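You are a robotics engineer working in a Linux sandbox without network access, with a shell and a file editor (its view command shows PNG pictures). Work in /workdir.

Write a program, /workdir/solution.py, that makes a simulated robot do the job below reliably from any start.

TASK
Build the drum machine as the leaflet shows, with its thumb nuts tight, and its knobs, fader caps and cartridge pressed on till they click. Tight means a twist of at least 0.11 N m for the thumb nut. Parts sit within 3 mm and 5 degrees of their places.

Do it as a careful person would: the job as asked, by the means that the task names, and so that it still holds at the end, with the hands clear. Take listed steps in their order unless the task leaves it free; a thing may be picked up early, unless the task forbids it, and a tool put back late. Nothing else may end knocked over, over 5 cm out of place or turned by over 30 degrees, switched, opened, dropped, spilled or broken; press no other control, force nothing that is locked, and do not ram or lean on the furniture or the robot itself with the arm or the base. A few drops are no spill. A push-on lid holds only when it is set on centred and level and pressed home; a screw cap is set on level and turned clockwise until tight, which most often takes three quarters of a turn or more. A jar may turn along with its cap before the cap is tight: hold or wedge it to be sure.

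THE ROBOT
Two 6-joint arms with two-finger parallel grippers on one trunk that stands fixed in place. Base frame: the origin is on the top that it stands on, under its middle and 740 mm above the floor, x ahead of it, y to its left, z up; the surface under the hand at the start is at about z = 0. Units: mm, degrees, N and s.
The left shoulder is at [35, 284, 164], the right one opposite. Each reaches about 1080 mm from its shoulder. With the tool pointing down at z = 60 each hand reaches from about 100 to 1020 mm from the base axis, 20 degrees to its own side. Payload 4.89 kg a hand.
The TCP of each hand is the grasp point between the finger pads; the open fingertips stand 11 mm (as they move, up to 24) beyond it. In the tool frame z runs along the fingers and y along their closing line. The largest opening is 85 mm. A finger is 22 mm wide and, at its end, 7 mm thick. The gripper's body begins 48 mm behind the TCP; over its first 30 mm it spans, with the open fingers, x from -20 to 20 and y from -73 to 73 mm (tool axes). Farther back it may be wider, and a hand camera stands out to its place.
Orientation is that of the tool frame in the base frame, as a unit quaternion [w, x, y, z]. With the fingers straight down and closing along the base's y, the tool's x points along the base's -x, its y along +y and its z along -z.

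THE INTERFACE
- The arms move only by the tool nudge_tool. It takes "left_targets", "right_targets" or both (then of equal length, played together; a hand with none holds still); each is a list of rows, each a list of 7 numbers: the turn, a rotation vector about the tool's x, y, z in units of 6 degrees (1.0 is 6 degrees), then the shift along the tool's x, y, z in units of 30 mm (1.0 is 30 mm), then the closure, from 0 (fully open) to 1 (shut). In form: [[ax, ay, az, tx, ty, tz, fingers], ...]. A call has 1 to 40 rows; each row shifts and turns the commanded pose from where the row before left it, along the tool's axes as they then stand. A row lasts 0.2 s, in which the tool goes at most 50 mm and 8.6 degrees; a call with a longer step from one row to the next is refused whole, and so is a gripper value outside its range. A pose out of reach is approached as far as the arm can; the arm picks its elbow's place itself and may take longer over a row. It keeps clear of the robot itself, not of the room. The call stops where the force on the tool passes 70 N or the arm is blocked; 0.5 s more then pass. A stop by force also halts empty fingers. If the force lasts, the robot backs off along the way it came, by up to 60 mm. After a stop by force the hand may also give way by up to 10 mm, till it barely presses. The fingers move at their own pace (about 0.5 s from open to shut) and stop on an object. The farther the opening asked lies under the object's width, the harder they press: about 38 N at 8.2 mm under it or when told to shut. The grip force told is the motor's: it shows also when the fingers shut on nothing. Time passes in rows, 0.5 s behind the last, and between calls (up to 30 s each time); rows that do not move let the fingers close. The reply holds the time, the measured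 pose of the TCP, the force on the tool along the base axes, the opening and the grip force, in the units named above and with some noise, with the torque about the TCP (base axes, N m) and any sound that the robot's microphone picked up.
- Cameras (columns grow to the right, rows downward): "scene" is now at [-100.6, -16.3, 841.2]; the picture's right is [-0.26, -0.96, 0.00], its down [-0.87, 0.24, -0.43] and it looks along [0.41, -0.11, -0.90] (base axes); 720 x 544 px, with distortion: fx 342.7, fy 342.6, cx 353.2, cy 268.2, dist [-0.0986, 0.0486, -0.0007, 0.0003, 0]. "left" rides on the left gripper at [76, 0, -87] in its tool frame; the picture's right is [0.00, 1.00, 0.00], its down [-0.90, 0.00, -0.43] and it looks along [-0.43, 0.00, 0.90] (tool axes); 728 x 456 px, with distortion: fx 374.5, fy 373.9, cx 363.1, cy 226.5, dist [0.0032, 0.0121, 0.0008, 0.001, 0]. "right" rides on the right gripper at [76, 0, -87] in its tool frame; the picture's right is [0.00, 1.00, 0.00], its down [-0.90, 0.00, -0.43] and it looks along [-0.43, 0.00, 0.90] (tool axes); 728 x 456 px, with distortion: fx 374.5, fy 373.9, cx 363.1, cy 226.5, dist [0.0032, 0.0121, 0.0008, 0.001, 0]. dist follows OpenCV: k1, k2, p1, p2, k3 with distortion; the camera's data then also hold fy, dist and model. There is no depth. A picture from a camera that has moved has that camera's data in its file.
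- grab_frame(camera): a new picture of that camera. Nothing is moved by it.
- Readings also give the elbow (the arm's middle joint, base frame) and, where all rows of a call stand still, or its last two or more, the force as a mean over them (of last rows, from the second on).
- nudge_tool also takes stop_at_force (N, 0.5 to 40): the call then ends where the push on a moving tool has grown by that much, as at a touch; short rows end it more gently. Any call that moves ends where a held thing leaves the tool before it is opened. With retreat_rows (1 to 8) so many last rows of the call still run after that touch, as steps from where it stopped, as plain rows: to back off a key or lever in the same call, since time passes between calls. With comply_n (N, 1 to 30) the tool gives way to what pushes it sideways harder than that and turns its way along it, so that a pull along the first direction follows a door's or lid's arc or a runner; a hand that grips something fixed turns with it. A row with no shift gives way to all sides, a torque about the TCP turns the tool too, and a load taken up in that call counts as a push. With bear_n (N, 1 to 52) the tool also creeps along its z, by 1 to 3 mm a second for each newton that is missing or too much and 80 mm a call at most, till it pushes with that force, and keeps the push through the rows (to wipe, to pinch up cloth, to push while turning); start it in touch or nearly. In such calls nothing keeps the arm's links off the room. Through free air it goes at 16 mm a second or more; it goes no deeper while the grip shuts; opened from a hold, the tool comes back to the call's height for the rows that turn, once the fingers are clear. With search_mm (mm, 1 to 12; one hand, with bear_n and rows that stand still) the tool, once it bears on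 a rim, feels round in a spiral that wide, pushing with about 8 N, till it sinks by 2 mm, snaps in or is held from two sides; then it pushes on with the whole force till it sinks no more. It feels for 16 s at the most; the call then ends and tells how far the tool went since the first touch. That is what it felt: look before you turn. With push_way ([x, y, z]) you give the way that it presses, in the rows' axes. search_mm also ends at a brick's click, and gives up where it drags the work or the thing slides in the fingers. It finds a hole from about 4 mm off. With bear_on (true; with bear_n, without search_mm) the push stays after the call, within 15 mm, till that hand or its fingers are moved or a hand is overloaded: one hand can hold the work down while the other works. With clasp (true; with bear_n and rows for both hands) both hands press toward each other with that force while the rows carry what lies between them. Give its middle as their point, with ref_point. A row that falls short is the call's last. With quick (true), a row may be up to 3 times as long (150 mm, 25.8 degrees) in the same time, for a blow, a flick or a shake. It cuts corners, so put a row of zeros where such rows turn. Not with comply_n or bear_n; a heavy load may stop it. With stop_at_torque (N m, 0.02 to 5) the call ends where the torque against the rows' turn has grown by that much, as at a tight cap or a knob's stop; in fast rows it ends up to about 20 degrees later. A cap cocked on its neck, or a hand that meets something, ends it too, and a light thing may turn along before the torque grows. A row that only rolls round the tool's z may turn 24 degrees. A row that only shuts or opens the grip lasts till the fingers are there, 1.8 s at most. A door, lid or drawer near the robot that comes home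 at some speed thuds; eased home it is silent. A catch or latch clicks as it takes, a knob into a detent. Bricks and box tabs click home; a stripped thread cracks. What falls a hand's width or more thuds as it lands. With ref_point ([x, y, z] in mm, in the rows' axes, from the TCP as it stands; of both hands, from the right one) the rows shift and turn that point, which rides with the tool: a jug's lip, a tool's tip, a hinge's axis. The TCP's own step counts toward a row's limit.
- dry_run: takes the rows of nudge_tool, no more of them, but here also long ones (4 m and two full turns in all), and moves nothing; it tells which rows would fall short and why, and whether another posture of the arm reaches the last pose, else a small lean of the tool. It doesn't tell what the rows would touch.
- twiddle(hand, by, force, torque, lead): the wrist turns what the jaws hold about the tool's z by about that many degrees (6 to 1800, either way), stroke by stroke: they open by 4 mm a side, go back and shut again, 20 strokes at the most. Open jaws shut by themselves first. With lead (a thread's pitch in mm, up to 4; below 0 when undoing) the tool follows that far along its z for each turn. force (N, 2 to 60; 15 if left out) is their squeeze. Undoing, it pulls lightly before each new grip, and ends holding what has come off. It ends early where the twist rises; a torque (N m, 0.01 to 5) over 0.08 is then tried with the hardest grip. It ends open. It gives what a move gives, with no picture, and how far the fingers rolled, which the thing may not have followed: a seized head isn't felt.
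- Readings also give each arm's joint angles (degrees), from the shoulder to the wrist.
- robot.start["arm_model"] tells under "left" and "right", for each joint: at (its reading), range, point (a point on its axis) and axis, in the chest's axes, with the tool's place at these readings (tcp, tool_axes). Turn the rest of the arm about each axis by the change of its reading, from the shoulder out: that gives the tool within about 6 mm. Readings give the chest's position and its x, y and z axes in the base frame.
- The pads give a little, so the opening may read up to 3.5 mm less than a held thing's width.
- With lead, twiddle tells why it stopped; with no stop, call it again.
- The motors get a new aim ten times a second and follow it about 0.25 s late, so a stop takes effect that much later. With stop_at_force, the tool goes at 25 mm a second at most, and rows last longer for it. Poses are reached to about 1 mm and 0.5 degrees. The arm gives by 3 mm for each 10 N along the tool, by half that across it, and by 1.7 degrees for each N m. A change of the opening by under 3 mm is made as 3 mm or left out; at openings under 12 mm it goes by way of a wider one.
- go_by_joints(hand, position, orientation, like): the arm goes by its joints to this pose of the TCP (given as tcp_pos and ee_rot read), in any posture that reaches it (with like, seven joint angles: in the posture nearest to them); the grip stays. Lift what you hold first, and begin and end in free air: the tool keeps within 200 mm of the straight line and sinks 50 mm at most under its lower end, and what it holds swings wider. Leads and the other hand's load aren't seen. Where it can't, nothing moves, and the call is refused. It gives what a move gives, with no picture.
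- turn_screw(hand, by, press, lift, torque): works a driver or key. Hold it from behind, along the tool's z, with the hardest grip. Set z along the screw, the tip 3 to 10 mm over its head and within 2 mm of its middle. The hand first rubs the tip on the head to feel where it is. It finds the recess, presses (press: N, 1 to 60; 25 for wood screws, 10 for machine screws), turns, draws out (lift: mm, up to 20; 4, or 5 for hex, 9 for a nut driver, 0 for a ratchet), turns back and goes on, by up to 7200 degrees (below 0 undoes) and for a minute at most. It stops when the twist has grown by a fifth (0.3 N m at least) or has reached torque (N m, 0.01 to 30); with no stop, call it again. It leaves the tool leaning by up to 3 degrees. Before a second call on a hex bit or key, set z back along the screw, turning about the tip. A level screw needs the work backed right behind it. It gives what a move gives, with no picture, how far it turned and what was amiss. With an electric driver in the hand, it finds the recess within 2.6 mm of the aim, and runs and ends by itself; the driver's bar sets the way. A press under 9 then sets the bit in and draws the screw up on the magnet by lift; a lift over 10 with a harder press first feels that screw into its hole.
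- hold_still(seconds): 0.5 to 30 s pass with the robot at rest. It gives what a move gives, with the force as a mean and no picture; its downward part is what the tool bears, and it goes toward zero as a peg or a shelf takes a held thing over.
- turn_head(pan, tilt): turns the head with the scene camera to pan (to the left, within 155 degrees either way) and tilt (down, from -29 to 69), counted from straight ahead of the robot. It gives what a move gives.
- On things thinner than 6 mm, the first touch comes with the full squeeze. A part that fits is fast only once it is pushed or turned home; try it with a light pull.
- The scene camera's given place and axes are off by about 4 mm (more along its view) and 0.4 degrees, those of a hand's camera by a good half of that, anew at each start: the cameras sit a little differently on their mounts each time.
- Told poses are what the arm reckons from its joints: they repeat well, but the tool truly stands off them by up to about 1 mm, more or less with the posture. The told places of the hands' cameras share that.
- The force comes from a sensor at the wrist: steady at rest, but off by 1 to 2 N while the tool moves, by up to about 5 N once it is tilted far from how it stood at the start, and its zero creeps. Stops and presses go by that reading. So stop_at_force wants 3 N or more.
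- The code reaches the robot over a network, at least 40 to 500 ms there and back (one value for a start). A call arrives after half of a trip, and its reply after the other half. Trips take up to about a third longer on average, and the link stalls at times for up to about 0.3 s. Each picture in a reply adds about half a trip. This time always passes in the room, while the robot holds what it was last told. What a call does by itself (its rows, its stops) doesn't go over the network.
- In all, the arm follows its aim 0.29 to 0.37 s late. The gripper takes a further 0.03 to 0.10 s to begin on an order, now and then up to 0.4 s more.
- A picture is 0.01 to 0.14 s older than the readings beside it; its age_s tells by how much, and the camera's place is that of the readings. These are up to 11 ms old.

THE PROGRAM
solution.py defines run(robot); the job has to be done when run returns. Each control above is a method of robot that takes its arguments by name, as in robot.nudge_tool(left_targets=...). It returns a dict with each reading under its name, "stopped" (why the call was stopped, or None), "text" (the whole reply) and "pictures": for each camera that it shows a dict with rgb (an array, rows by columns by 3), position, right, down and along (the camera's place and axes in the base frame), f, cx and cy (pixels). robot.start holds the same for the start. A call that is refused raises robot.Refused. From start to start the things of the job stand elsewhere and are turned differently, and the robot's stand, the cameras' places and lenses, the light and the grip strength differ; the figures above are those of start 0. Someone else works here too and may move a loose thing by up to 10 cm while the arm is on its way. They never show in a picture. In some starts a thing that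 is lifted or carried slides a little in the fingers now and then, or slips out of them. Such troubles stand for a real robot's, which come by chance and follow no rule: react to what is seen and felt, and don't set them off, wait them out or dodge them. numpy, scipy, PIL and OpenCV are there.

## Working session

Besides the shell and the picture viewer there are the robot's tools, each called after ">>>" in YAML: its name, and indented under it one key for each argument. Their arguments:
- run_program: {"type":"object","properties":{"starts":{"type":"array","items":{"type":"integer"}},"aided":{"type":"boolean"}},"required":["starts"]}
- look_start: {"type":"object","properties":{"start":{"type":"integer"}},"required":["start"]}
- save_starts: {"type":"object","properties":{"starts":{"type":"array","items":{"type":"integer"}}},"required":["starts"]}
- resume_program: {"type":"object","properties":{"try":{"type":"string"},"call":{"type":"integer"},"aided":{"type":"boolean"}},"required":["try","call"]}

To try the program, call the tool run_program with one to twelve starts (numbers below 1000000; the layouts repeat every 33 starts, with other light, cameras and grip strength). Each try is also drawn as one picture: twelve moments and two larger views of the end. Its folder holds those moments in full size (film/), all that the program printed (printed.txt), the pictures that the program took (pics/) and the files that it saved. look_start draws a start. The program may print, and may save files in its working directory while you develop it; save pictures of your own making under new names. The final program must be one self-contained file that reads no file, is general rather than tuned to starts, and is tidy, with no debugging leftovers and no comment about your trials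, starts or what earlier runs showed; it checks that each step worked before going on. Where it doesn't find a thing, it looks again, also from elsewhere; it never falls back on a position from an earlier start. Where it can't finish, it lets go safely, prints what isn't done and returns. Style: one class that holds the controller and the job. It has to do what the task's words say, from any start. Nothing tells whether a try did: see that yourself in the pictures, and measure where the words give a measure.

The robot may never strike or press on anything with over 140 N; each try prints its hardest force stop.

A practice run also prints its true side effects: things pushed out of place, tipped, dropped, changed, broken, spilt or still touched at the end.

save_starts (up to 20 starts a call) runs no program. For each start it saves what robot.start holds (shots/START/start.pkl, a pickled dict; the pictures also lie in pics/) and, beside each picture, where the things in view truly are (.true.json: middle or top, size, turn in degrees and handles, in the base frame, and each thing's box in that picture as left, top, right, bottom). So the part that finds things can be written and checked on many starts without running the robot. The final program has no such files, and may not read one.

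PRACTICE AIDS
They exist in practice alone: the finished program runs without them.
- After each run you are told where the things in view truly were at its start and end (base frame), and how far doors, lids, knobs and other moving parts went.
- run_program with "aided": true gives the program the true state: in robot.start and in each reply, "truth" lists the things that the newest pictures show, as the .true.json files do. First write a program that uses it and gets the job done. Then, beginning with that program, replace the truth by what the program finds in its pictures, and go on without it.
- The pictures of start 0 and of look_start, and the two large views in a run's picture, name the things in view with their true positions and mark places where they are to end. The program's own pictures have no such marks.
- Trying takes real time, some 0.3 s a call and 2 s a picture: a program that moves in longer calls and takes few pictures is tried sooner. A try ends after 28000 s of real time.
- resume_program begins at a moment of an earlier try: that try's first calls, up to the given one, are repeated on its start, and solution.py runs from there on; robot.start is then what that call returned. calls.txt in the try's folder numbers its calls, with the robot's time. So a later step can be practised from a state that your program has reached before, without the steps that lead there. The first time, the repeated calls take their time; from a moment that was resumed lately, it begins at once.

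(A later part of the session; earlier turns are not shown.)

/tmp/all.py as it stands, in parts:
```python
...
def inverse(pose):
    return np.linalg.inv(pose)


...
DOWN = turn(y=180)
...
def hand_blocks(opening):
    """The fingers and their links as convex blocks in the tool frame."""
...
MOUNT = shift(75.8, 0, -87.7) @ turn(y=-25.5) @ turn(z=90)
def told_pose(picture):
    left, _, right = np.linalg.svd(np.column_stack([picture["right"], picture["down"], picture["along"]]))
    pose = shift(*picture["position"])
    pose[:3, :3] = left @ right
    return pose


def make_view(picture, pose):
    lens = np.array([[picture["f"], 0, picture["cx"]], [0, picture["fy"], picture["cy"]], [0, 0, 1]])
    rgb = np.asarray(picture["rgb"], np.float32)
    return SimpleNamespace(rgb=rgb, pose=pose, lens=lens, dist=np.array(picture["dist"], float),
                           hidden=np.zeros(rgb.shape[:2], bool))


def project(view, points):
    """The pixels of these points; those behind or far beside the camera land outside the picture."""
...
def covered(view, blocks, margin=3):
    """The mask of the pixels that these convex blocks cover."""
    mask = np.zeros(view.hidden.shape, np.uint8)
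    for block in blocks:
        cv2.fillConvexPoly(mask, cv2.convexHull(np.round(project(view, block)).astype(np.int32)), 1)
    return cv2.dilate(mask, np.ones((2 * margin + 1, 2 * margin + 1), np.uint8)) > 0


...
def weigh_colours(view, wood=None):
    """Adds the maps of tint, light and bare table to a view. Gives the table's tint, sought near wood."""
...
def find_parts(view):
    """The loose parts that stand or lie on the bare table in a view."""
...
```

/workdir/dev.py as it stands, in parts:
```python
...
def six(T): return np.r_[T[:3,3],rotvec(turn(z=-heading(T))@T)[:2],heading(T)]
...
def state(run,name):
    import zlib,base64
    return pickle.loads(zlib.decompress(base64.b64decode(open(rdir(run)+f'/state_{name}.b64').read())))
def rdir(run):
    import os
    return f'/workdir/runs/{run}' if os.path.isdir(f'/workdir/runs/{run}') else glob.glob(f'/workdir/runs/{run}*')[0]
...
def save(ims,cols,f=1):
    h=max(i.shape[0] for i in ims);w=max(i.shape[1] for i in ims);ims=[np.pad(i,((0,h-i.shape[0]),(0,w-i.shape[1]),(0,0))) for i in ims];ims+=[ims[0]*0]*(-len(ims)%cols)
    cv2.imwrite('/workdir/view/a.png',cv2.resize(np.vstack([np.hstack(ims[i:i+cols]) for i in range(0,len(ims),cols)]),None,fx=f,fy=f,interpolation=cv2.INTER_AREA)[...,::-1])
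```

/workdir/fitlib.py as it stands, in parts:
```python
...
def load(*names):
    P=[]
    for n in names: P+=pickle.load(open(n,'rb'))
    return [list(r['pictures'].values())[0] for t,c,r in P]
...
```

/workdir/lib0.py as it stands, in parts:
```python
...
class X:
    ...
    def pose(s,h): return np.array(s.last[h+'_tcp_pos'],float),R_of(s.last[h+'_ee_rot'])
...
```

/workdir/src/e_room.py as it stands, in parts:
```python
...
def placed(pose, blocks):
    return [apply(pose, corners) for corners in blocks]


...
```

```bash
cd /workdir && ls runs/047_start143/pics/*.png | tail -32 | xargs -n1 basename | tr '\n' ' '; cat dev.py sub.py | head -90; cat runs/047_start143/pics/456_right.json
```

```text
335_left.png 355_right.png 358_left.png 360_left.png 366_left.png 390_right.png 394_left.png 397_right.png 400_left.png 403_right.png 405_right.png 407_right.png 409_right.png 411_right.png 413_right.png 417_left.png 420_right.png 422_right.png 424_right.png 426_right.png 428_right.png 430_right.png 433_left.png 437_right.png 439_right.png 442_right.png 444_right.png 446_right.png 448_right.png 451_left.png 454_right.png 456_right.png import glob,pickle,sys,time
open('/tmp/all.py','w').write(''.join(open(f).read() for f in sorted(glob.glob('/workdir/src/[a-g]_*.py'))));exec(compile(open('/tmp/all.py').read(),'/tmp/all.py','exec'))
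from geo import tile
np.set_printoptions(suppress=True,precision=2,linewidth=150)
def hview(e,fix=np.zeros(6)):
    (tag,rd),c,r=e;p=r['pictures'][c];tool=told_pose(p)@inverse(MOUNT);tool[:3,3]=rd[c+'_tcp_pos']
    v=make_view(p,nudged(tool@MOUNT,fix));v.tool=tool;v.hidden=covered(v,[apply(tool,b) for b in hand_blocks(rd[c+'_width'])]);return v
def draw(v,E=None,pose=None,zoom=1,pts=None,hid=None):
    im=cv2.resize((255*(v.rgb/255)**.75).astype(np.uint8),None,fx=zoom,fy=zoom,interpolation=cv2.INTER_CUBIC)
    if E is not None:
        s,px,n=edges_in_sight(v,moved_edges(pose,E),v.hidden if hid is None else hid);o,f=nearest_contrast(v.rgb,px,n,2)
        for u,g in zip((px+.5)*zoom-.5,f&(abs(o)<.7)): cv2.circle(im,(int(u[0]*16),int(u[1]*16)),16,(0,255,255) if g else (255,0,255),-1,cv2.LINE_AA,4)
    if pts is not None:
        for u in (pts+.5)*zoom-.5: cv2.circle(im,(int(u[0]*16),int(u[1]*16)),10,(255,0,255),-1,cv2.LINE_AA,4)
    return im
def ld(n): return pickle.load(open(glob.glob(f'/workdir/runs/{n}_*/pics.pkl')[0],'rb'))
def six(T): return np.r_[T[:3,3],rotvec(turn(z=-heading(T))@T)[:2],heading(T)]
from scipy.optimize import least_squares
def refine(model,d0,views,poses,spread=[3,3,2,.5,.5,1],reaches=(4,3,2,2),pr=.05):
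    keys=list(d0);nk=len(keys);x=np.r_[list(d0.values()),np.zeros(6*len(views))].astype(float);x0=x.copy()
    for reach in reaches:
        E=model(dict(zip(keys,x)));obs=[]
        for i,v in enumerate(views):
            s,px,n=edges_in_sight(v,moved_edges(nudged(poses[i],x[nk+6*i:nk+6*i+6]),E),v.hidden);o,f=nearest_contrast(v.rgb,px,n,reach);obs.append((np.flatnonzero(s)[f],(px+n*o[:,None])[f],n[f]))
        def g(x):
            E=model(dict(zip(keys,x)))
            return np.concatenate([((project(v,apply(nudged(poses[i],x[nk+6*i:nk+6*i+6]),E[s,:3]))-q)*n).sum(1) for i,(v,(s,q,n)) in enumerate(zip(views,obs))]+[(x-x0)[:nk]*pr,x[nk:]/np.tile(spread,len(views))])
        r=g(x);J=np.stack([(g(x+1e-4*e)-r)/1e-4 for e in np.eye(len(x))],1)
        for k in range(6):
            r=g(x);w=1/(1+(r/(reach*.25))**2);w[-len(x):]=1;x=x-np.linalg.solve(J.T@(J*w[:,None]),J.T@(w*r))
    print({k:round(float(v),2) for k,v in zip(keys,x)},np.median(abs(r)))
    return dict(zip(keys,x)),[nudged(p,x[nk+6*i:nk+6*i+6]) for i,p in enumerate(poses)]
import json
SURVEYS={int(p.split('start')[1].split('/')[0]):p for p in sorted(glob.glob('/workdir/runs/01[12]_*/pics.pkl'))}
def truth(k): return json.load(open(f'/workdir/shots/{k%33}/pics/000_scene.true.json'))['things']
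def refine_sil(model,d0,views,pose,colour,spread=[1,1,.4,.01,.01,3],pr=.2,reaches=(6,4,3,2,2),lean_=0.01):
    keys=list(d0);nk=len(keys);x=np.r_[list(d0.values()),-.6,np.zeros(6),np.zeros(6*len(views))].astype(float);x0=x.copy()
    PO=lambda x,i:nudged(nudged(pose,x[nk+1:nk+7]),x[nk+7+6*i:nk+13+6*i])
    for reach in reaches:
        B=model(dict(zip(keys,x)));obs=[]
        D=[np.vstack(model(dict(zip(keys,x[:nk]+1e-3*e))))-np.vstack(B) for e in np.eye(nk)];A=np.vstack(B)
        for i,v in enumerate(views):
            E=outline(v,B,PO(x,i));s,px,n=edges_in_sight(v,moved_edges(PO(x,i),E),v.hidden);o,f=nearest_contrast(paint_of(v,colour or v.colour),px,n,reach)
            E=E[s][f];rel=A[None]-E[:,None,:3];al=(rel*E[:,None,3:6]).sum(2);on=np.linalg.norm(rel-al[...,None]*E[:,None,3:6],axis=2)<1e-5
            ia=np.where(on&(al<0),al,-1e9).argmax(1);ib=np.where(on&(al>=0),al,1e9).argmin(1);r=np.arange(len(E));t=(-al[r,ia]/(al[r,ib]-al[r,ia]))[:,None]
            obs.append((ia,ib,t,(px+n*o[:,None])[f],n[f]))
        def g(x):
            A=np.vstack(model(dict(zip(keys,x))))
            return np.concatenate([((project(v,apply(PO(x,i),A[ia]*(1-t)+A[ib]*t))-q)*n).sum(1)+x[nk] for i,(v,(ia,ib,t,q,n)) in enumerate(zip(views,obs))]+[(x-x0)[:nk]*(pr if reach<5 else 9),(x-x0)[nk:nk+7]/[.3,9,9,.01,lean_,.01,20],x[nk+7:]/np.tile(spread,len(views))])
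        r=g(x);J=np.stack([(g(x+1e-4*e)-r)/1e-4 for e in np.eye(len(x))],1)
        for k in range(6):
            r=g(x);w=1/(1+(r/(reach*.3))**2);w[-len(x):]=1;x=x-np.linalg.solve(J.T@(J*w[:,None]),J.T@(w*r))
    print({k:round(float(v),2) for k,v in zip(keys,x)},x[nk:nk+7],np.median(abs(r)).round(2),x[nk+7:].reshape(-1,6)[:,2])
    out=[]
    for i,v in enumerate(views):
        B=model(dict(zip(keys,x)));px=project(v,apply(PO(x,i),outline(v,B,PO(x,i))[:,:3]));c=px.mean(0).astype(int);r=int(abs(px-c).max()+6)
        out.append(cv2.resize(draw(v,zoom=3,pts=px)[max(0,c[1]-r)*3:(c[1]+r)*3,max(0,c[0]-r)*3:(c[0]+r)*3],(200,200),interpolation=cv2.INTER_AREA))
    return out

def vload(run,n):
    d=pickle.load(open(rdir(run)+f'/v{n:04d}.pkl','rb'));v=SimpleNamespace(**d);v.rgb=v.rgb.astype(np.float32)
    v.hidden=np.zeros(v.rgb.shape[:2],bool);v.hidden=covered(v,placed(v.tool,hand_blocks(v.width)));weigh_colours(v,v.wood);return v
def vlist(run): return sorted(int(f[-8:-4]) for f in glob.glob(rdir(run)+'/v????.pkl'))
def crop(v,P,r=60,zoom=3,pts=None,E=None,pose=None):
    c=project(v,P).astype(int);im=draw(v,E,pose,zoom=zoom,pts=pts);im=np.pad(im,((r*zoom*2,)*2,(r*zoom*2,)*2,(0,0)));c=np.clip(c,-r,[728+r,456+r])
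    return im[(c[1]+r)*zoom:(c[1]+3*r)*zoom,(c[0]+r)*zoom:(c[0]+3*r)*zoom]
def state(run,name):
    import zlib,base64
    return pickle.loads(zlib.decompress(base64.b64decode(open(rdir(run)+f'/state_{name}.b64').read())))
def rdir(run):
    import os
    return f'/workdir/runs/{run}' if os.path.isdir(f'/workdir/runs/{run}') else glob.glob(f'/workdir/runs/{run}*')[0]
def bot(run,name):
    b=DrumMachineBuilder(SimpleNamespace(start=state(run,name)['vars']['reading']));vars(b).update(state(run,name)['vars']);return b
def save(ims,cols,f=1):
    h=max(i.shape[0] for i in ims);w=max(i.shape[1] for i in ims);ims=[np.pad(i,((0,h-i.shape[0]),(0,w-i.shape[1]),(0,0))) for i in ims];ims+=[ims[0]*0]*(-len(ims)%cols)
    cv2.imwrite('/workdir/view/a.png',cv2.resize(np.vstack([np.hstack(ims[i:i+cols]) for i in range(0,len(ims),cols)]),None,fx=f,fy=f,interpolation=cv2.INTER_AREA)[...,::-1])
def sub(f,a,b):
    f='/workdir/src/'+[x for x in __import__('os').listdir('/workdir/src') if x.startswith(f+'_')][0]
    s=open(f).read();assert s.count(a)==1,(f,s.count(a),a);open(f,'w').write(s.replace(a,b))
def between(f,a,b,new):
    f='/workdir/src/'+[x for x in __import__('os').listdir('/workdir/src') if x.startswith(f+'_')][0]
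    s=open(f).read();assert s.count(a)==1,(f,s.count(a),a);i=s.index(a);j=s.index(b,i+1) if b else len(s);open(f,'w').write(s[:i]+new+s[j:])
{"position": [375.1, 38.0, 226.2], "right": [0.94, -0.3411, -0.0002], "down": [-0.3075, -0.8478, 0.4322], "along": [-0.1476, -0.4062, -0.9018], "f": 374.5, "cx": 363.1, "cy": 226.5, "fy": 373.9, "dist": [0.0032, 0.0121, 0.0008, 0.001, 0], "model": "radial", "age_s": 0.022}
```

```bash
cd /workdir && cat > s1.py <<'E'
from dev import *
def pload(run,name,wood=None,width=32):
    j=json.load(open(rdir(run)+f'/pics/{name}.json'));j['rgb']=cv2.imread(rdir(run)+f'/pics/{name}.png')[...,::-1]
    tool=told_pose(j)@inverse(MOUNT);v=make_view(j,tool@MOUNT);v.tool=tool;v.hidden=covered(v,placed(tool,hand_blocks(width)));v.wood=weigh_colours(v,wood);return v
if __name__=='__main__':
    names=sorted(f.split('/')[-1][:-4] for f in glob.glob('runs/047_start143/pics/*.png'))
    names=[n for n in names if n>='394']
    ims=[]
    for n in names:
        v=pload('047_start143',n);P=np.array([348,-32,8.]);px=project(v,P)
        print(n,six(v.tool@DOWN),px,v.wood,[(p.kind,p.colour,p.pose[:2,3].round(),round(p.merit,2)) for p in find_parts(v) if np.linalg.norm(p.pose[:2,3]-P[:2])<20])
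        c=px.astype(int);im=np.pad(v.rgb.astype(np.uint8),((200,200),(200,200),(0,0)));c=np.clip(c,-100,[828,556])
        ims.append(cv2.resize(im[c[1]+160:c[1]+240,c[0]+160:c[0]+240],None,fx=2.5,fy=2.5,interpolation=cv2.INTER_CUBIC))
    save(ims,7)
E
python s1.py
```

```text
394_left [439.65 119.2  329.83   0.07  -0.03  39.98] [297.87 -68.39] [ 0.25 -0.4 ] []
397_right [ 429.98 -398.88  329.83   -0.26   -0.1   -30.14] [ 746.3  -237.59] [ 0.25 -0.37] []
400_left [378.88 299.33 330.04  -0.29  -0.18   0.05] [44.01 93.54] [ 0.25 -0.41] [('nut', 'yellow', array([346., -28.]), np.float64(0.96))]
403_right [346.49 -30.23 139.89  -0.    -0.07 110.12] [361.8  180.59] [ 0.26 -0.42] [('nut', 'yellow', array([346., -30.]), np.float64(0.68))]
405_right [ 346.7   -30.52  140.41   -0.03    0.07 -109.97] [366.03 185.63] [ 0.26 -0.41] [('nut', 'yellow', array([348., -34.]), np.float64(0.71))]
407_right [347.12 -30.12 140.17   0.08   0.1   49.71] [359.74 183.08] [ 0.27 -0.42] [('nut', 'yellow', array([349., -30.]), np.float64(0.78))]
409_right [ 346.69  -30.07  139.69   -0.04    0.01 -169.87] [366.72 182.87] [ 0.27 -0.41] [('nut', 'yellow', array([346., -33.]), np.float64(0.74))]
411_right [248.72 -30.24 329.48  -0.16  -0.21   0.  ] [362.38 210.23] [ 0.27 -0.41] [('nut', 'yellow', array([350., -32.]), np.float64(0.86))]
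413_right [ 329.82 -118.96  329.08    0.01   -0.29   90.13] [347.37 200.3 ] [ 0.26 -0.41] [('nut', 'yellow', array([348., -30.]), np.float64(0.86))]
417_left [299.13  61.08 329.42  -0.12  -0.01 -90.37] [405.63 206.17] [ 0.24 -0.39] [('nut', 'yellow', array([349., -32.]), np.float64(0.92))]
420_right [348.48 -32.5  139.72   0.14   0.14 110.13] [363.03 185.75] [ 0.26 -0.41] [('nut', 'yellow', array([347., -30.]), np.float64(0.68))]
422_right [ 348.59  -32.71  139.23   -0.01   -0.03 -109.88] [361.84 183.73] [ 0.26 -0.41] [('nut', 'yellow', array([348., -34.]), np.float64(0.71))]
424_right [348.68 -32.63 138.98   0.06   0.02  49.96] [364.38 184.82] [ 0.27 -0.42] [('nut', 'yellow', array([349., -30.]), np.float64(0.76))]
426_right [ 348.61  -32.45  139.29   -0.01    0.01 -170.23] [362.23 185.37] [ 0.26 -0.4 ] [('nut', 'yellow', array([346., -33.]), np.float64(0.71))]
428_right [248.86 -32.59 329.23  -0.12  -0.1    0.07] [364.07 210.74] [ 0.27 -0.41] [('nut', 'yellow', array([350., -32.]), np.float64(0.9))]
430_right [ 330.16 -119.34  329.71   -0.02   -0.23   89.75] [348.32 200.75] [ 0.26 -0.41] [('nut', 'yellow', array([348., -30.]), np.float64(0.86))]
433_left [299.59  59.65 330.1    0.03  -0.23 -90.19] [404.28 203.86] [ 0.24 -0.39] [('nut', 'yellow', array([349., -32.]), np.float64(0.96))]
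437_right [348.02 -33.26 138.46   0.21   0.26 110.23] [361.64 187.73] [ 0.26 -0.42] [('nut', 'yellow', array([347., -30.]), np.float64(0.67))]
439_right [ 348.09  -32.67  138.57    0.01   -0.12 -109.87] [362.55 183.53] [ 0.26 -0.41] [('nut', 'yellow', array([348., -34.]), np.float64(0.69))]
442_right [ 348.06  -32.66  138.26    0.     -0.04 -170.1 ] [362.02 184.84] [ 0.26 -0.41] [('nut', 'yellow', array([346., -33.]), np.float64(0.76))]
444_right [348.33 -32.73 139.09  -0.07   0.09  50.09] [364.54 185.47] [ 0.27 -0.42] [('nut', 'yellow', array([349., -30.]), np.float64(0.78))]
446_right [249.33 -32.54 328.91   0.11  -0.09   0.07] [362.94 210.55] [ 0.26 -0.4 ] [('nut', 'yellow', array([350., -32.]), np.float64(0.94))]
448_right [ 329.81 -119.63  329.29   -0.16    0.08   89.87] [348.53 202.63] [ 0.26 -0.42] [('nut', 'yellow', array([348., -30.]), np.float64(0.81))]
451_left [299.53  59.68 330.36   0.13  -0.27 -89.9 ] [403.43 203.74] [ 0.24 -0.39] [('nut', 'yellow', array([349., -32.]), np.float64(0.96))]
454_right [348.67 -33.21 138.84   0.     0.43 110.27] [363.44 188.38] [ 0.26 -0.41] [('nut', 'yellow', array([346., -30.]), np.float64(0.68))]
456_right [ 349.17  -33.4   138.64   -0.01   -0.11 -109.94] [360.57 183.08] [ 0.26 -0.41] [('nut', 'yellow', array([348., -34.]), np.float64(0.81))]
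```

View /workdir/view/a.png

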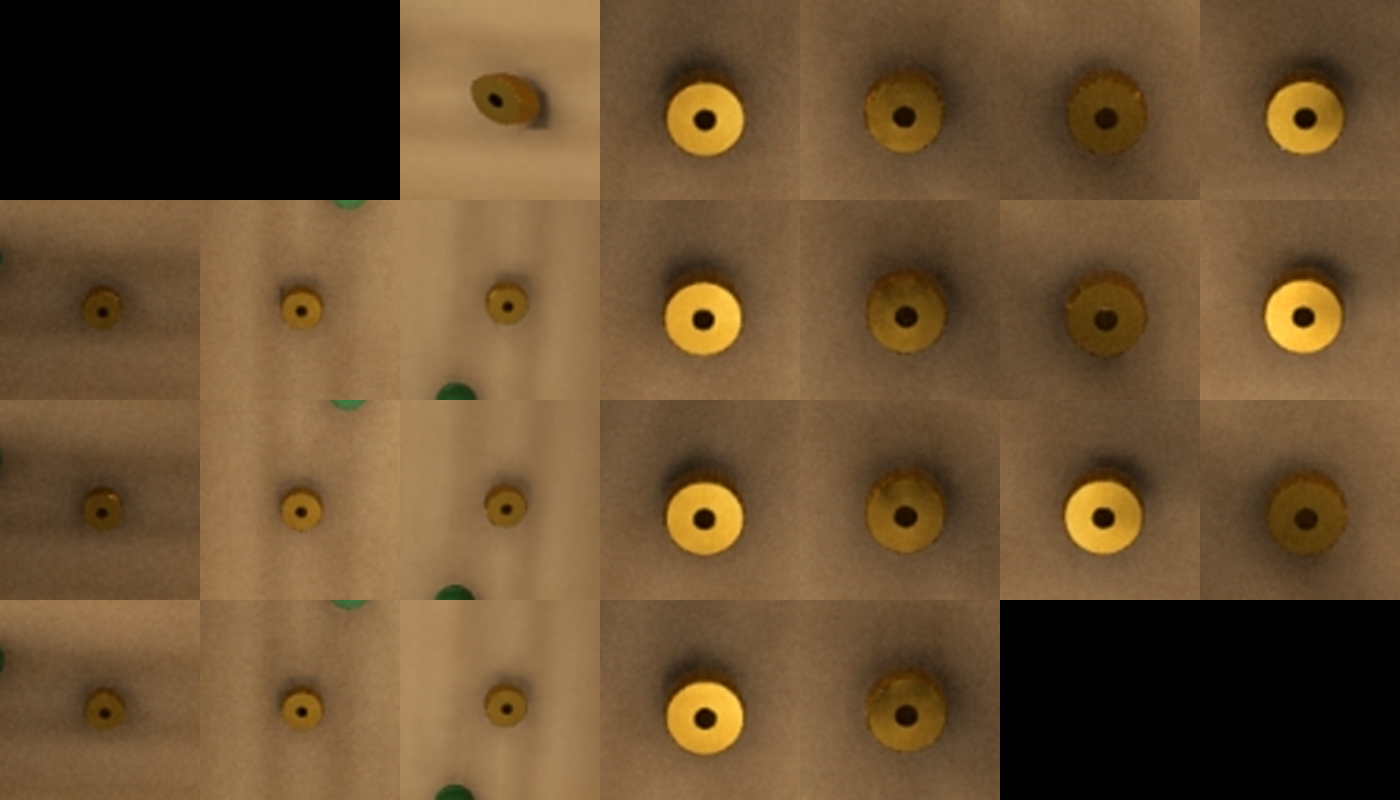

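```bash
cd /workdir && cp s1.py pl.py && cat > s1.py <<'E'
from pl import *
names=sorted(f.split('/')[-1][:-4] for f in glob.glob('runs/047_start143/pics/*.png'))
wood={}
for n in names:
    h=n.split('_')[1]
    if h=='scene' or n.startswith('000'): continue
    v=pload('047_start143',n,wood.get(h),20);wood[h]=v.wood
    f=pload('047_start143',n,None,20)
    print(n,six(v.tool@DOWN)[[0,1,2,5]].round(),v.wood,f.wood,'%.2f %.2f'%(v.table.mean(),f.table.mean()))
E
python s1.py
```

```text
006_right [ 399. -270.  330.   -0.] [ 0.27 -0.42] [ 0.27 -0.42] 0.49 0.49
009_right [ 329. -560.  330.  -90.] [ 0.26 -0.38] [ 0.25 -0.38] 0.51 0.51
013_right [ 249. -189.  330.  180.] [ 0.25 -0.4 ] [ 0.25 -0.4 ] 0.46 0.46
017_left [399. 139. 331.   0.] [ 0.25 -0.4 ] [ 0.25 -0.4 ] 0.42 0.42
020_left [ 249.  149.  331. -180.] [ 0.23 -0.38] [ 0.23 -0.38] 0.49 0.49
023_left [ 313. -300.  171. -160.] [ 0.24 -0.39] [ 0.24 -0.39] 0.35 0.35
025_left [ 313. -300.  171.  -70.] [ 0.24 -0.39] [ 0.24 -0.39] 0.32 0.32
028_left [ 313. -300.  171.   20.] [ 0.25 -0.39] [ 0.25 -0.39] 0.35 0.35
030_left [ 314. -300.  170.  110.] [ 0.25 -0.4 ] [ 0.25 -0.4 ] 0.45 0.45
036_right [ 313. -300.  168.  110.] [ 0.26 -0.41] [ 0.26 -0.41] 0.44 0.44
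038_right [ 314. -301.  168.   20.] [ 0.26 -0.42] [ 0.26 -0.42] 0.35 0.35
041_right [ 313. -301.  169.  -70.] [ 0.26 -0.41] [ 0.26 -0.41] 0.31 0.31
043_right [ 313. -301.  168. -160.] [ 0.26 -0.41] [ 0.26 -0.41] 0.33 0.33
046_right [475.  -7. 141.  28.] [ 0.27 -0.41] [ 0.27 -0.41] 0.59 0.59
054_right [ 301. -209.  140.   -0.] [ 0.27 -0.43] [ 0.27 -0.43] 0.39 0.39
075_right [293.  15. 139. 172.] [ 0.27 -0.4 ] [ 0.27 -0.4 ] 0.60 0.60
082_right [ 257. -207.  138.  180.] [ 0.26 -0.42] [ 0.26 -0.42] 0.36 0.36
100_right [138. 131. 139. 174.] [ 0.27 -0.39] [ 0.27 -0.39] 0.68 0.68
107_right [ 301. -251.  139.   90.] [ 0.26 -0.42] [ 0.26 -0.42] 0.44 0.44
128_right [411. -45. 140.  88.] [ 0.26 -0.42] [ 0.26 -0.42] 0.71 0.71
135_right [ 257. -251.  139.   90.] [ 0.26 -0.42] [ 0.26 -0.42] 0.45 0.45
149_left [ 136. -254.  139. -111.] [ 0.24 -0.38] [ 0.24 -0.38] 0.47 0.47
156_left [  81. -210.  140. -136.] [ 0.23 -0.37] [ 0.23 -0.37] 0.62 0.62
163_left [ 296. -299.  139.  -89.] [ 0.24 -0.39] [ 0.24 -0.39] 0.36 0.36
180_right [441. -40. 329.   0.] [ 0.27 -0.41] [ 0.27 -0.41] 0.42 0.42
183_left [440. 119. 331.  40.] [ 0.25 -0.4 ] [ 0.25 -0.4 ] 0.48 0.48
187_right [ 431. -399.  330.  -30.] [ 0.25 -0.39] [ 0.25 -0.39] 0.38 0.38
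190_left [379. 299. 331.  -0.] [ 0.25 -0.41] [ 0.25 -0.41] 0.44 0.44
194_right [ 330. -119.  329.   90.] [ 0.26 -0.41] [ 0.26 -0.41] 0.55 0.55
197_left [ 176. -164.  139.  161.] [ 0.25 -0.39] [ 0.25 -0.39] 0.65 0.65
204_left [ 254. -298.  139. -180.] [ 0.25 -0.39] [ 0.25 -0.39] 0.25 0.25
219_left [396. 119. 140. -23.] [ 0.23 -0.4 ] [ 0.23 -0.4 ] 0.60 0.60
225_left [ 298. -343.  140.  -89.] [ 0.24 -0.39] [ 0.24 -0.39] 0.36 0.36
241_left [102.  33. 139. -40.] [ 0.25 -0.4 ] [ 0.25 -0.4 ] 0.56 0.56
247_left [ 254. -343.  140.    1.] [ 0.24 -0.37] [ 0.24 -0.37] 0.45 0.45
260_right [ 329. -170.  139.    2.] [ 0.27 -0.42] [ 0.27 -0.42] 0.39 0.39
263_right [ 188. -775.  142. -174.] [ 0.22 -0.32] [ 0.21 -0.3 ] 0.39 0.39
272_right [ 228. -776.  107. -173.] [ 0.21 -0.32] [ 0.21 -0.32] 0.36 0.36
276_right [ 519. -501.  107.  -70.] [ 0.25 -0.36] [ 0.11 -0.18] 0.18 0.53
279_right [ 423. -266.  109.    1.] [ 0.26 -0.43] [ 0.26 -0.43] 0.21 0.21
282_right [ 336. -169.  111.    1.] [ 0.26 -0.42] [ 0.26 -0.42] 0.36 0.36
285_right [ 330. -168.  101.    1.] [ 0.27 -0.43] [ 0.27 -0.43] 0.34 0.34
294_right [ 329. -169.   63.    2.] [ 0.27 -0.42] [ 0.27 -0.42] 0.32 0.32
298_right [ 329. -169.  140.    2.] [ 0.26 -0.43] [ 0.26 -0.43] 0.40 0.40
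300_right [568.  30. 139. -90.] [ 0.25 -0.4 ] [ 0.25 -0.4 ] 0.63 0.63
302_right [568.  30. 139.  90.] [ 0.25 -0.4 ] [ 0.25 -0.4 ] 0.66 0.66
305_right [348. -32. 140. -90.] [ 0.26 -0.41] [ 0.26 -0.41] 0.72 0.72
307_right [348. -32. 139.  90.] [ 0.26 -0.41] [ 0.26 -0.41] 0.79 0.79
309_right [ 449. -298.  140. -130.] [ 0.26 -0.39] [ 0.26 -0.39] 0.34 0.34
311_right [ 449. -298.  139.   50.] [ 0.26 -0.41] [ 0.26 -0.41] 0.29 0.29
313_right [568.  31. 139. 170.] [ 0.26 -0.4 ] [ 0.26 -0.4 ] 0.67 0.67
316_right [568.  31. 139.  31.] [ 0.26 -0.42] [ 0.26 -0.42] 0.55 0.55
318_right [348. -32. 139. 170.] [ 0.26 -0.41] [ 0.26 -0.41] 0.61 0.61
320_right [348. -33. 139.  30.] [ 0.27 -0.42] [ 0.27 -0.42] 0.59 0.59
322_right [ 448. -298.  140.  -10.] [ 0.26 -0.41] [ 0.26 -0.41] 0.43 0.43
324_right [ 448. -297.  140.  130.] [ 0.26 -0.41] [ 0.26 -0.41] 0.34 0.34
329_left [ 164. -318.  142. -130.] [ 0.24 -0.37] [ 0.24 -0.38] 0.51 0.51
335_left [ 377. -170.  140.  -99.] [ 0.25 -0.39] [ 0.25 -0.39] 0.50 0.50
355_right [440. -38. 330.  -0.] [ 0.26 -0.41] [ 0.26 -0.41] 0.43 0.43
358_left [440. 119. 330.  40.] [ 0.25 -0.41] [ 0.25 -0.41] 0.48 0.48
360_left [568.  30. 140.  10.] [ 0.25 -0.4 ] [ 0.25 -0.4 ] 0.56 0.56
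366_left [ 239. -432.  140.  -39.] [ 0.21 -0.32] [ 0.21 -0.31] 0.48 0.48
390_right [440. -38. 330.  -0.] [ 0.26 -0.41] [ 0.26 -0.41] 0.43 0.43
394_left [440. 119. 330.  40.] [ 0.25 -0.4 ] [ 0.25 -0.41] 0.48 0.48
397_right [ 430. -399.  330.  -30.] [ 0.25 -0.38] [ 0.25 -0.38] 0.43 0.43
400_left [379. 299. 330.   0.] [ 0.25 -0.41] [ 0.25 -0.41] 0.44 0.44
403_right [346. -30. 140. 110.] [ 0.26 -0.42] [ 0.26 -0.42] 0.76 0.76
405_right [ 347.  -31.  140. -110.] [ 0.26 -0.41] [ 0.26 -0.41] 0.74 0.74
407_right [347. -30. 140.  50.] [ 0.27 -0.42] [ 0.27 -0.42] 0.71 0.71
409_right [ 347.  -30.  140. -170.] [ 0.27 -0.41] [ 0.27 -0.41] 0.64 0.64
411_right [249. -30. 329.   0.] [ 0.27 -0.41] [ 0.27 -0.41] 0.49 0.49
413_right [ 330. -119.  329.   90.] [ 0.26 -0.41] [ 0.26 -0.41] 0.55 0.55
417_left [299.  61. 329. -90.] [ 0.24 -0.39] [ 0.24 -0.39] 0.59 0.59
420_right [348. -32. 140. 110.] [ 0.26 -0.41] [ 0.26 -0.41] 0.76 0.76
422_right [ 349.  -33.  139. -110.] [ 0.26 -0.41] [ 0.26 -0.41] 0.74 0.74
424_right [349. -33. 139.  50.] [ 0.27 -0.42] [ 0.27 -0.42] 0.71 0.71
426_right [ 349.  -32.  139. -170.] [ 0.26 -0.4 ] [ 0.26 -0.4 ] 0.64 0.64
428_right [249. -33. 329.   0.] [ 0.27 -0.41] [ 0.27 -0.41] 0.49 0.49
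430_right [ 330. -119.  330.   90.] [ 0.26 -0.41] [ 0.26 -0.41] 0.55 0.55
433_left [300.  60. 330. -90.] [ 0.24 -0.39] [ 0.24 -0.39] 0.58 0.58
437_right [348. -33. 138. 110.] [ 0.26 -0.42] [ 0.26 -0.42] 0.76 0.76
439_right [ 348.  -33.  139. -110.] [ 0.26 -0.41] [ 0.26 -0.41] 0.74 0.74
442_right [ 348.  -33.  138. -170.] [ 0.27 -0.41] [ 0.27 -0.41] 0.64 0.64
444_right [348. -33. 139.  50.] [ 0.27 -0.42] [ 0.27 -0.42] 0.71 0.71
446_right [249. -33. 329.   0.] [ 0.27 -0.4 ] [ 0.27 -0.4 ] 0.49 0.49
448_right [ 330. -120.  329.   90.] [ 0.26 -0.42] [ 0.26 -0.42] 0.55 0.55
451_left [300.  60. 330. -90.] [ 0.24 -0.39] [ 0.24 -0.39] 0.58 0.58
454_right [349. -33. 139. 110.] [ 0.26 -0.41] [ 0.26 -0.41] 0.76 0.76
456_right [ 349.  -33.  139. -110.] [ 0.26 -0.41] [ 0.26 -0.41] 0.74 0.74
```

```bash
cd /workdir && cat > s1.py <<'E'
from pl import *
for w0 in ([0.26,-0.42],[0.27,-0.43]):
  for ww in (10.4,9):
    wood=np.array(w0)
    for n,w in (('260',30),('263',30),('272',ww),('276',ww),('279',ww),('282',ww),('285',ww),('294',ww),('298',19),('300',32),('302',32),('305',32)):
        v=pload('047_start143',n+'_right',wood,w);wood=v.wood
        print(n,v.wood,'%.2f'%v.table.mean(),len(find_parts(v)) if n>='300' else '',end=' | ')
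    print()
save([pload('047_start143',n+'_right').rgb.astype(np.uint8) for n in ('263','272','276','279','298','300')],3,.62)
E
python s1.py
```

```text
260 [ 0.27 -0.42] 0.39  | 263 [ 0.27 -0.42] 0.19  | 272 [ 0.23 -0.35] 0.37  | 276 [ 0.26 -0.38] 0.15  | 279 [ 0.26 -0.43] 0.22  | 282 [ 0.26 -0.42] 0.37  | 285 [ 0.27 -0.43] 0.35  | 294 [ 0.27 -0.42] 0.33  | 298 [ 0.26 -0.43] 0.40  | 300 [ 0.25 -0.4 ] 0.63 3 | 302 [ 0.25 -0.41] 0.67 1 | 305 [ 0.26 -0.41] 0.71 2 | 
260 [ 0.27 -0.42] 0.39  | 263 [ 0.27 -0.42] 0.19  | 272 [ 0.23 -0.35] 0.37  | 276 [ 0.26 -0.38] 0.15  | 279 [ 0.26 -0.43] 0.22  | 282 [ 0.26 -0.42] 0.37  | 285 [ 0.27 -0.43] 0.36  | 294 [ 0.27 -0.42] 0.33  | 298 [ 0.26 -0.43] 0.40  | 300 [ 0.25 -0.4 ] 0.63 3 | 302 [ 0.25 -0.41] 0.67 1 | 305 [ 0.26 -0.41] 0.71 2 | 
260 [ 0.27 -0.42] 0.39  | 263 [ 0.27 -0.42] 0.19  | 272 [ 0.23 -0.35] 0.37  | 276 [ 0.26 -0.38] 0.15  | 279 [ 0.26 -0.43] 0.22  | 282 [ 0.26 -0.42] 0.37  | 285 [ 0.27 -0.43] 0.35  | 294 [ 0.27 -0.42] 0.33  | 298 [ 0.26 -0.43] 0.40  | 300 [ 0.25 -0.4 ] 0.63 3 | 302 [ 0.25 -0.41] 0.67 1 | 305 [ 0.26 -0.41] 0.71 2 | 
260 [ 0.27 -0.42] 0.39  | 263 [ 0.27 -0.42] 0.19  | 272 [ 0.23 -0.35] 0.37  | 276 [ 0.26 -0.38] 0.15  | 279 [ 0.26 -0.43] 0.22  | 282 [ 0.26 -0.42] 0.37  | 285 [ 0.27 -0.43] 0.36  | 294 [ 0.27 -0.42] 0.33  | 298 [ 0.26 -0.43] 0.40  | 300 [ 0.25 -0.4 ] 0.63 3 | 302 [ 0.25 -0.41] 0.67 1 | 305 [ 0.26 -0.41] 0.71 2 | 
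```

View /workdir/view/a.png

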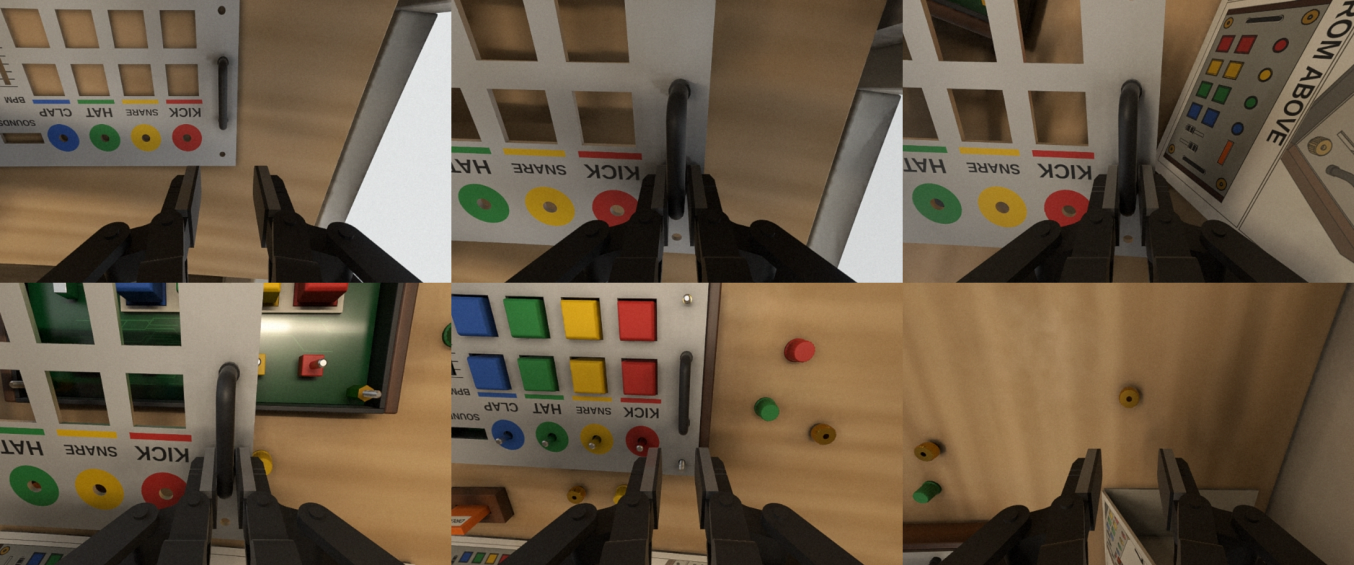

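```bash
cd /workdir && sed -n 80,140p src/x_debug.py; cp solution.py final_047.py; cp -r src src_v7; ./build.sh dev - 11
```

```text
        if not r: log('  !take_panel FAILED #%d'%s.robot.n)
        return r
    def leave_panel(s,plan):
        super().leave_panel(plan);d=s.panel is not None and six(inverse(s.case)@s.panel)
        log('  %sleave_panel #%d'%('' if d is not False and abs(d[2]-34)<3 and np.hypot(*d[:2])<3 else '!',s.robot.n),d,s.panel is not None and six(s.panel),[(t['centre'],t['yaw'],t['tilt']) for t in s.robot.last.get('truth',[]) if 'panel' in t['name']])
    def panel_in_hand(s,plan):
        g=super().panel_in_hand(plan)
        log('  panel in hand #%d'%s.robot.n,None if g is None else (tsix(plan.grip),six(inverse(s.case)@g)),[(t['centre'],t['yaw'],t['tilt']) for t in s.robot.last.get('truth',[]) if 'panel' in t['name']])
        return g
    def calibrate(s,hand):
        super().calibrate(hand);d=inverse(MOUNT)@s.mount[hand];log(' mount',hand,d[:3,3],rotvec(d)*10)
    def fly(s,hand,goal,*k):
        r=super().fly(hand,goal,*k)
        if not r: log('  !fly FAILED #%d'%s.robot.n,hand,tsix(goal),tsix(s.tool(hand)))
        return r
    def survey(s):
        super().survey();log(' survey',six(s.case),s.panel is not None and six(s.panel),{k:sum(p.kind==k for p in s.loose) for k in KINDS})
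    def steps(s):
        def wrap(i,name,f):
            def g():
                s.step=i;s.checkpoint('%02d'%i)
                log('== %d %s #%d t=%.0f cpu=%.0f'%(i,name,s.robot.n,s.reading['clock'],time.process_time()));f()
            return g
        return [(name,wrap(i,name,f)) for i,(name,f) in enumerate(super().steps()) if s.step<=i<UNTIL]
def run(robot):
    s=Debug(robot)
    try: script(s)
    except Exception: log('  !CRASH',traceback.format_exc());print('CRASH')
    s.step+=1;s.checkpoint('last');log('END #%d t=%.0f'%(s.robot.n,s.reading['clock']))
def script(s): s.build()
```

>>> run_program:
  starts: [143]
  aided: true

```text
start 143: the program ran to its end; ended at 711 s after 261 calls; force stops 0; side effects: none; picture: runs/048_start143/film.png
truly, at the start (base frame, mm): drum machine case middle [313.0, -300.0, 25.0], turned -90.0 degrees; red pad middle [475.0, -11.0, 15.0], turned -153.0 degrees; red pad middle [292.0, 18.0, 15.0], turned -97.0 degrees; yellow pad middle [411.0, -46.0, 15.0], turned -2.0 degrees; yellow pad middle [137.0, 133.0, 15.0], turned -5.0 degrees; green pad middle [82.0, -209.0, 15.0], turned 44.0 degrees; green pad middle [141.0, -255.0, 15.0], turned -22.0 degrees; blue pad middle [103.0, 35.0, 15.0], turned 51.0 degrees; blue pad middle [397.0, 119.0, 15.0], turned 156.0 degrees; top panel middle [196.0, -640.0, 18.0], turned 96.0 degrees; thumb nut middle [447.0, -297.0, 8.0], turned 68.0 degrees; thumb nut middle [348.0, -32.0, 8.0], turned 111.0 degrees; thumb nut middle [568.0, 32.0, 8.0], turned -62.0 degrees; red knob middle [270.0, -72.0, 9.0], turned 69.0 degrees; yellow knob middle [444.0, -240.0, 9.0], turned 37.0 degrees; green knob middle [326.0, -90.0, 9.0], turned 22.0 degrees
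truly, at the end (base frame, mm): drum machine case middle [313.0, -300.0, 25.0], turned -90.0 degrees; red pad middle [302.0, -208.0, 29.0], turned -180.0 degrees; red pad middle [258.0, -208.0, 29.0], turned -90.0 degrees; yellow pad middle [258.0, -252.0, 29.0], turned 0.0 degrees; yellow pad middle [302.0, -252.0, 29.0], turned -90.0 degrees; green pad middle [258.0, -296.0, 29.0], turned 90.0 degrees; green pad middle [301.0, -296.0, 29.0], turned 0.0 degrees; blue pad middle [258.0, -340.0, 29.0], turned 90.0 degrees; blue pad middle [302.0, -340.0, 29.0], turned 90.0 degrees; top panel middle [313.0, -300.0, 52.0], turned -90.0 degrees; thumb nut middle [163.0, -317.0, 8.0], turned -70.0 degrees; thumb nut middle [447.0, -297.0, 8.0], turned 68.0 degrees; thumb nut middle [348.0, -32.0, 8.0], turned 111.0 degrees; thumb nut middle [382.0, -169.0, 44.0], turned -107.0 degrees; red knob middle [270.0, -72.0, 9.0], turned 69.0 degrees; yellow knob middle [444.0, -240.0, 9.0], turned 37.0 degrees
The drum machine is built.
```

```bash
cd /workdir && grep mount runs/048_start143/log.txt; cat > s1.py <<'E'
from pl import *
st=state('048_start143','09')['vars'];M=st['mount']['right'];print(st['wood'])
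def q(n,wood,w):
    j=json.load(open(f'runs/047_start143/pics/{n}_right.json'));j['rgb']=cv2.imread(f'runs/047_start143/pics/{n}_right.png')[...,::-1]
    tool=told_pose(j)@inverse(MOUNT);v=make_view(j,tool@M);v.tool=tool;v.hidden=covered(v,placed(tool,hand_blocks(w)));v.wood=weigh_colours(v,wood);return v
for w0 in ([0.26,-0.42],[0.25,-0.40],[.24,-.38]):
    wood=np.array(w0)
    for n,w in (('263',30),('272',10.4),('276',10.4),('279',10.4),('282',10.4),('285',10.4),('294',10.4),('298',19),('300',32),('302',32),('305',32)):
        v=q(n,wood,w);wood=v.wood
        print(n,v.wood,len(find_parts(v)) if n>='300' else '',end=' | ')
    print()
for n,w in (('305',32),('403',32),('411',0),('390',0)):
    v=q(n,np.array([.11,-.18]),w);print(n,v.wood,len(find_parts(v)))
E
python s1.py
```

```text
 mount left [-0.8  1.4 -1.4] [-0.2 -1.1 -0.3]
 mount right [-0.8 -1.4  0.4] [0.4 0.1 0.3]
{'right': array([ 0.26, -0.42], dtype=float32), 'left': array([ 0.23, -0.38], dtype=float32)}
263 [ 0.22 -0.32]  | 272 [ 0.21 -0.32]  | 276 [ 0.21 -0.28]  | 279 [ 0.21 -0.28]  | 282 [ 0.21 -0.28]  | 285 [ 0.21 -0.28]  | 294 [ 0.21 -0.28]  | 298 [ 0.21 -0.28]  | 300 [ 0.17 -0.25] 0 | 302 [ 0.16 -0.23] 0 | 305 [ 0.16 -0.23] 0 | 
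263 [ 0.21 -0.31]  | 272 [ 0.21 -0.32]  | 276 [ 0.21 -0.27]  | 279 [ 0.21 -0.27]  | 282 [ 0.21 -0.27]  | 285 [ 0.21 -0.27]  | 294 [ 0.21 -0.27]  | 298 [ 0.21 -0.27]  | 300 [ 0.17 -0.25] 0 | 302 [ 0.16 -0.23] 0 | 305 [ 0.16 -0.23] 0 | 
263 [ 0.21 -0.31]  | 272 [ 0.21 -0.32]  | 276 [ 0.21 -0.27]  | 279 [ 0.21 -0.27]  | 282 [ 0.21 -0.27]  | 285 [ 0.21 -0.27]  | 294 [ 0.21 -0.27]  | 298 [ 0.21 -0.27]  | 300 [ 0.17 -0.25] 0 | 302 [ 0.16 -0.23] 0 | 305 [ 0.16 -0.23] 0 | 
305 [ 0.1  -0.17] 0
403 [ 0.11 -0.18] 0
411 [ 0.09 -0.14] 1
390 [ 0.11 -0.17] 2
```

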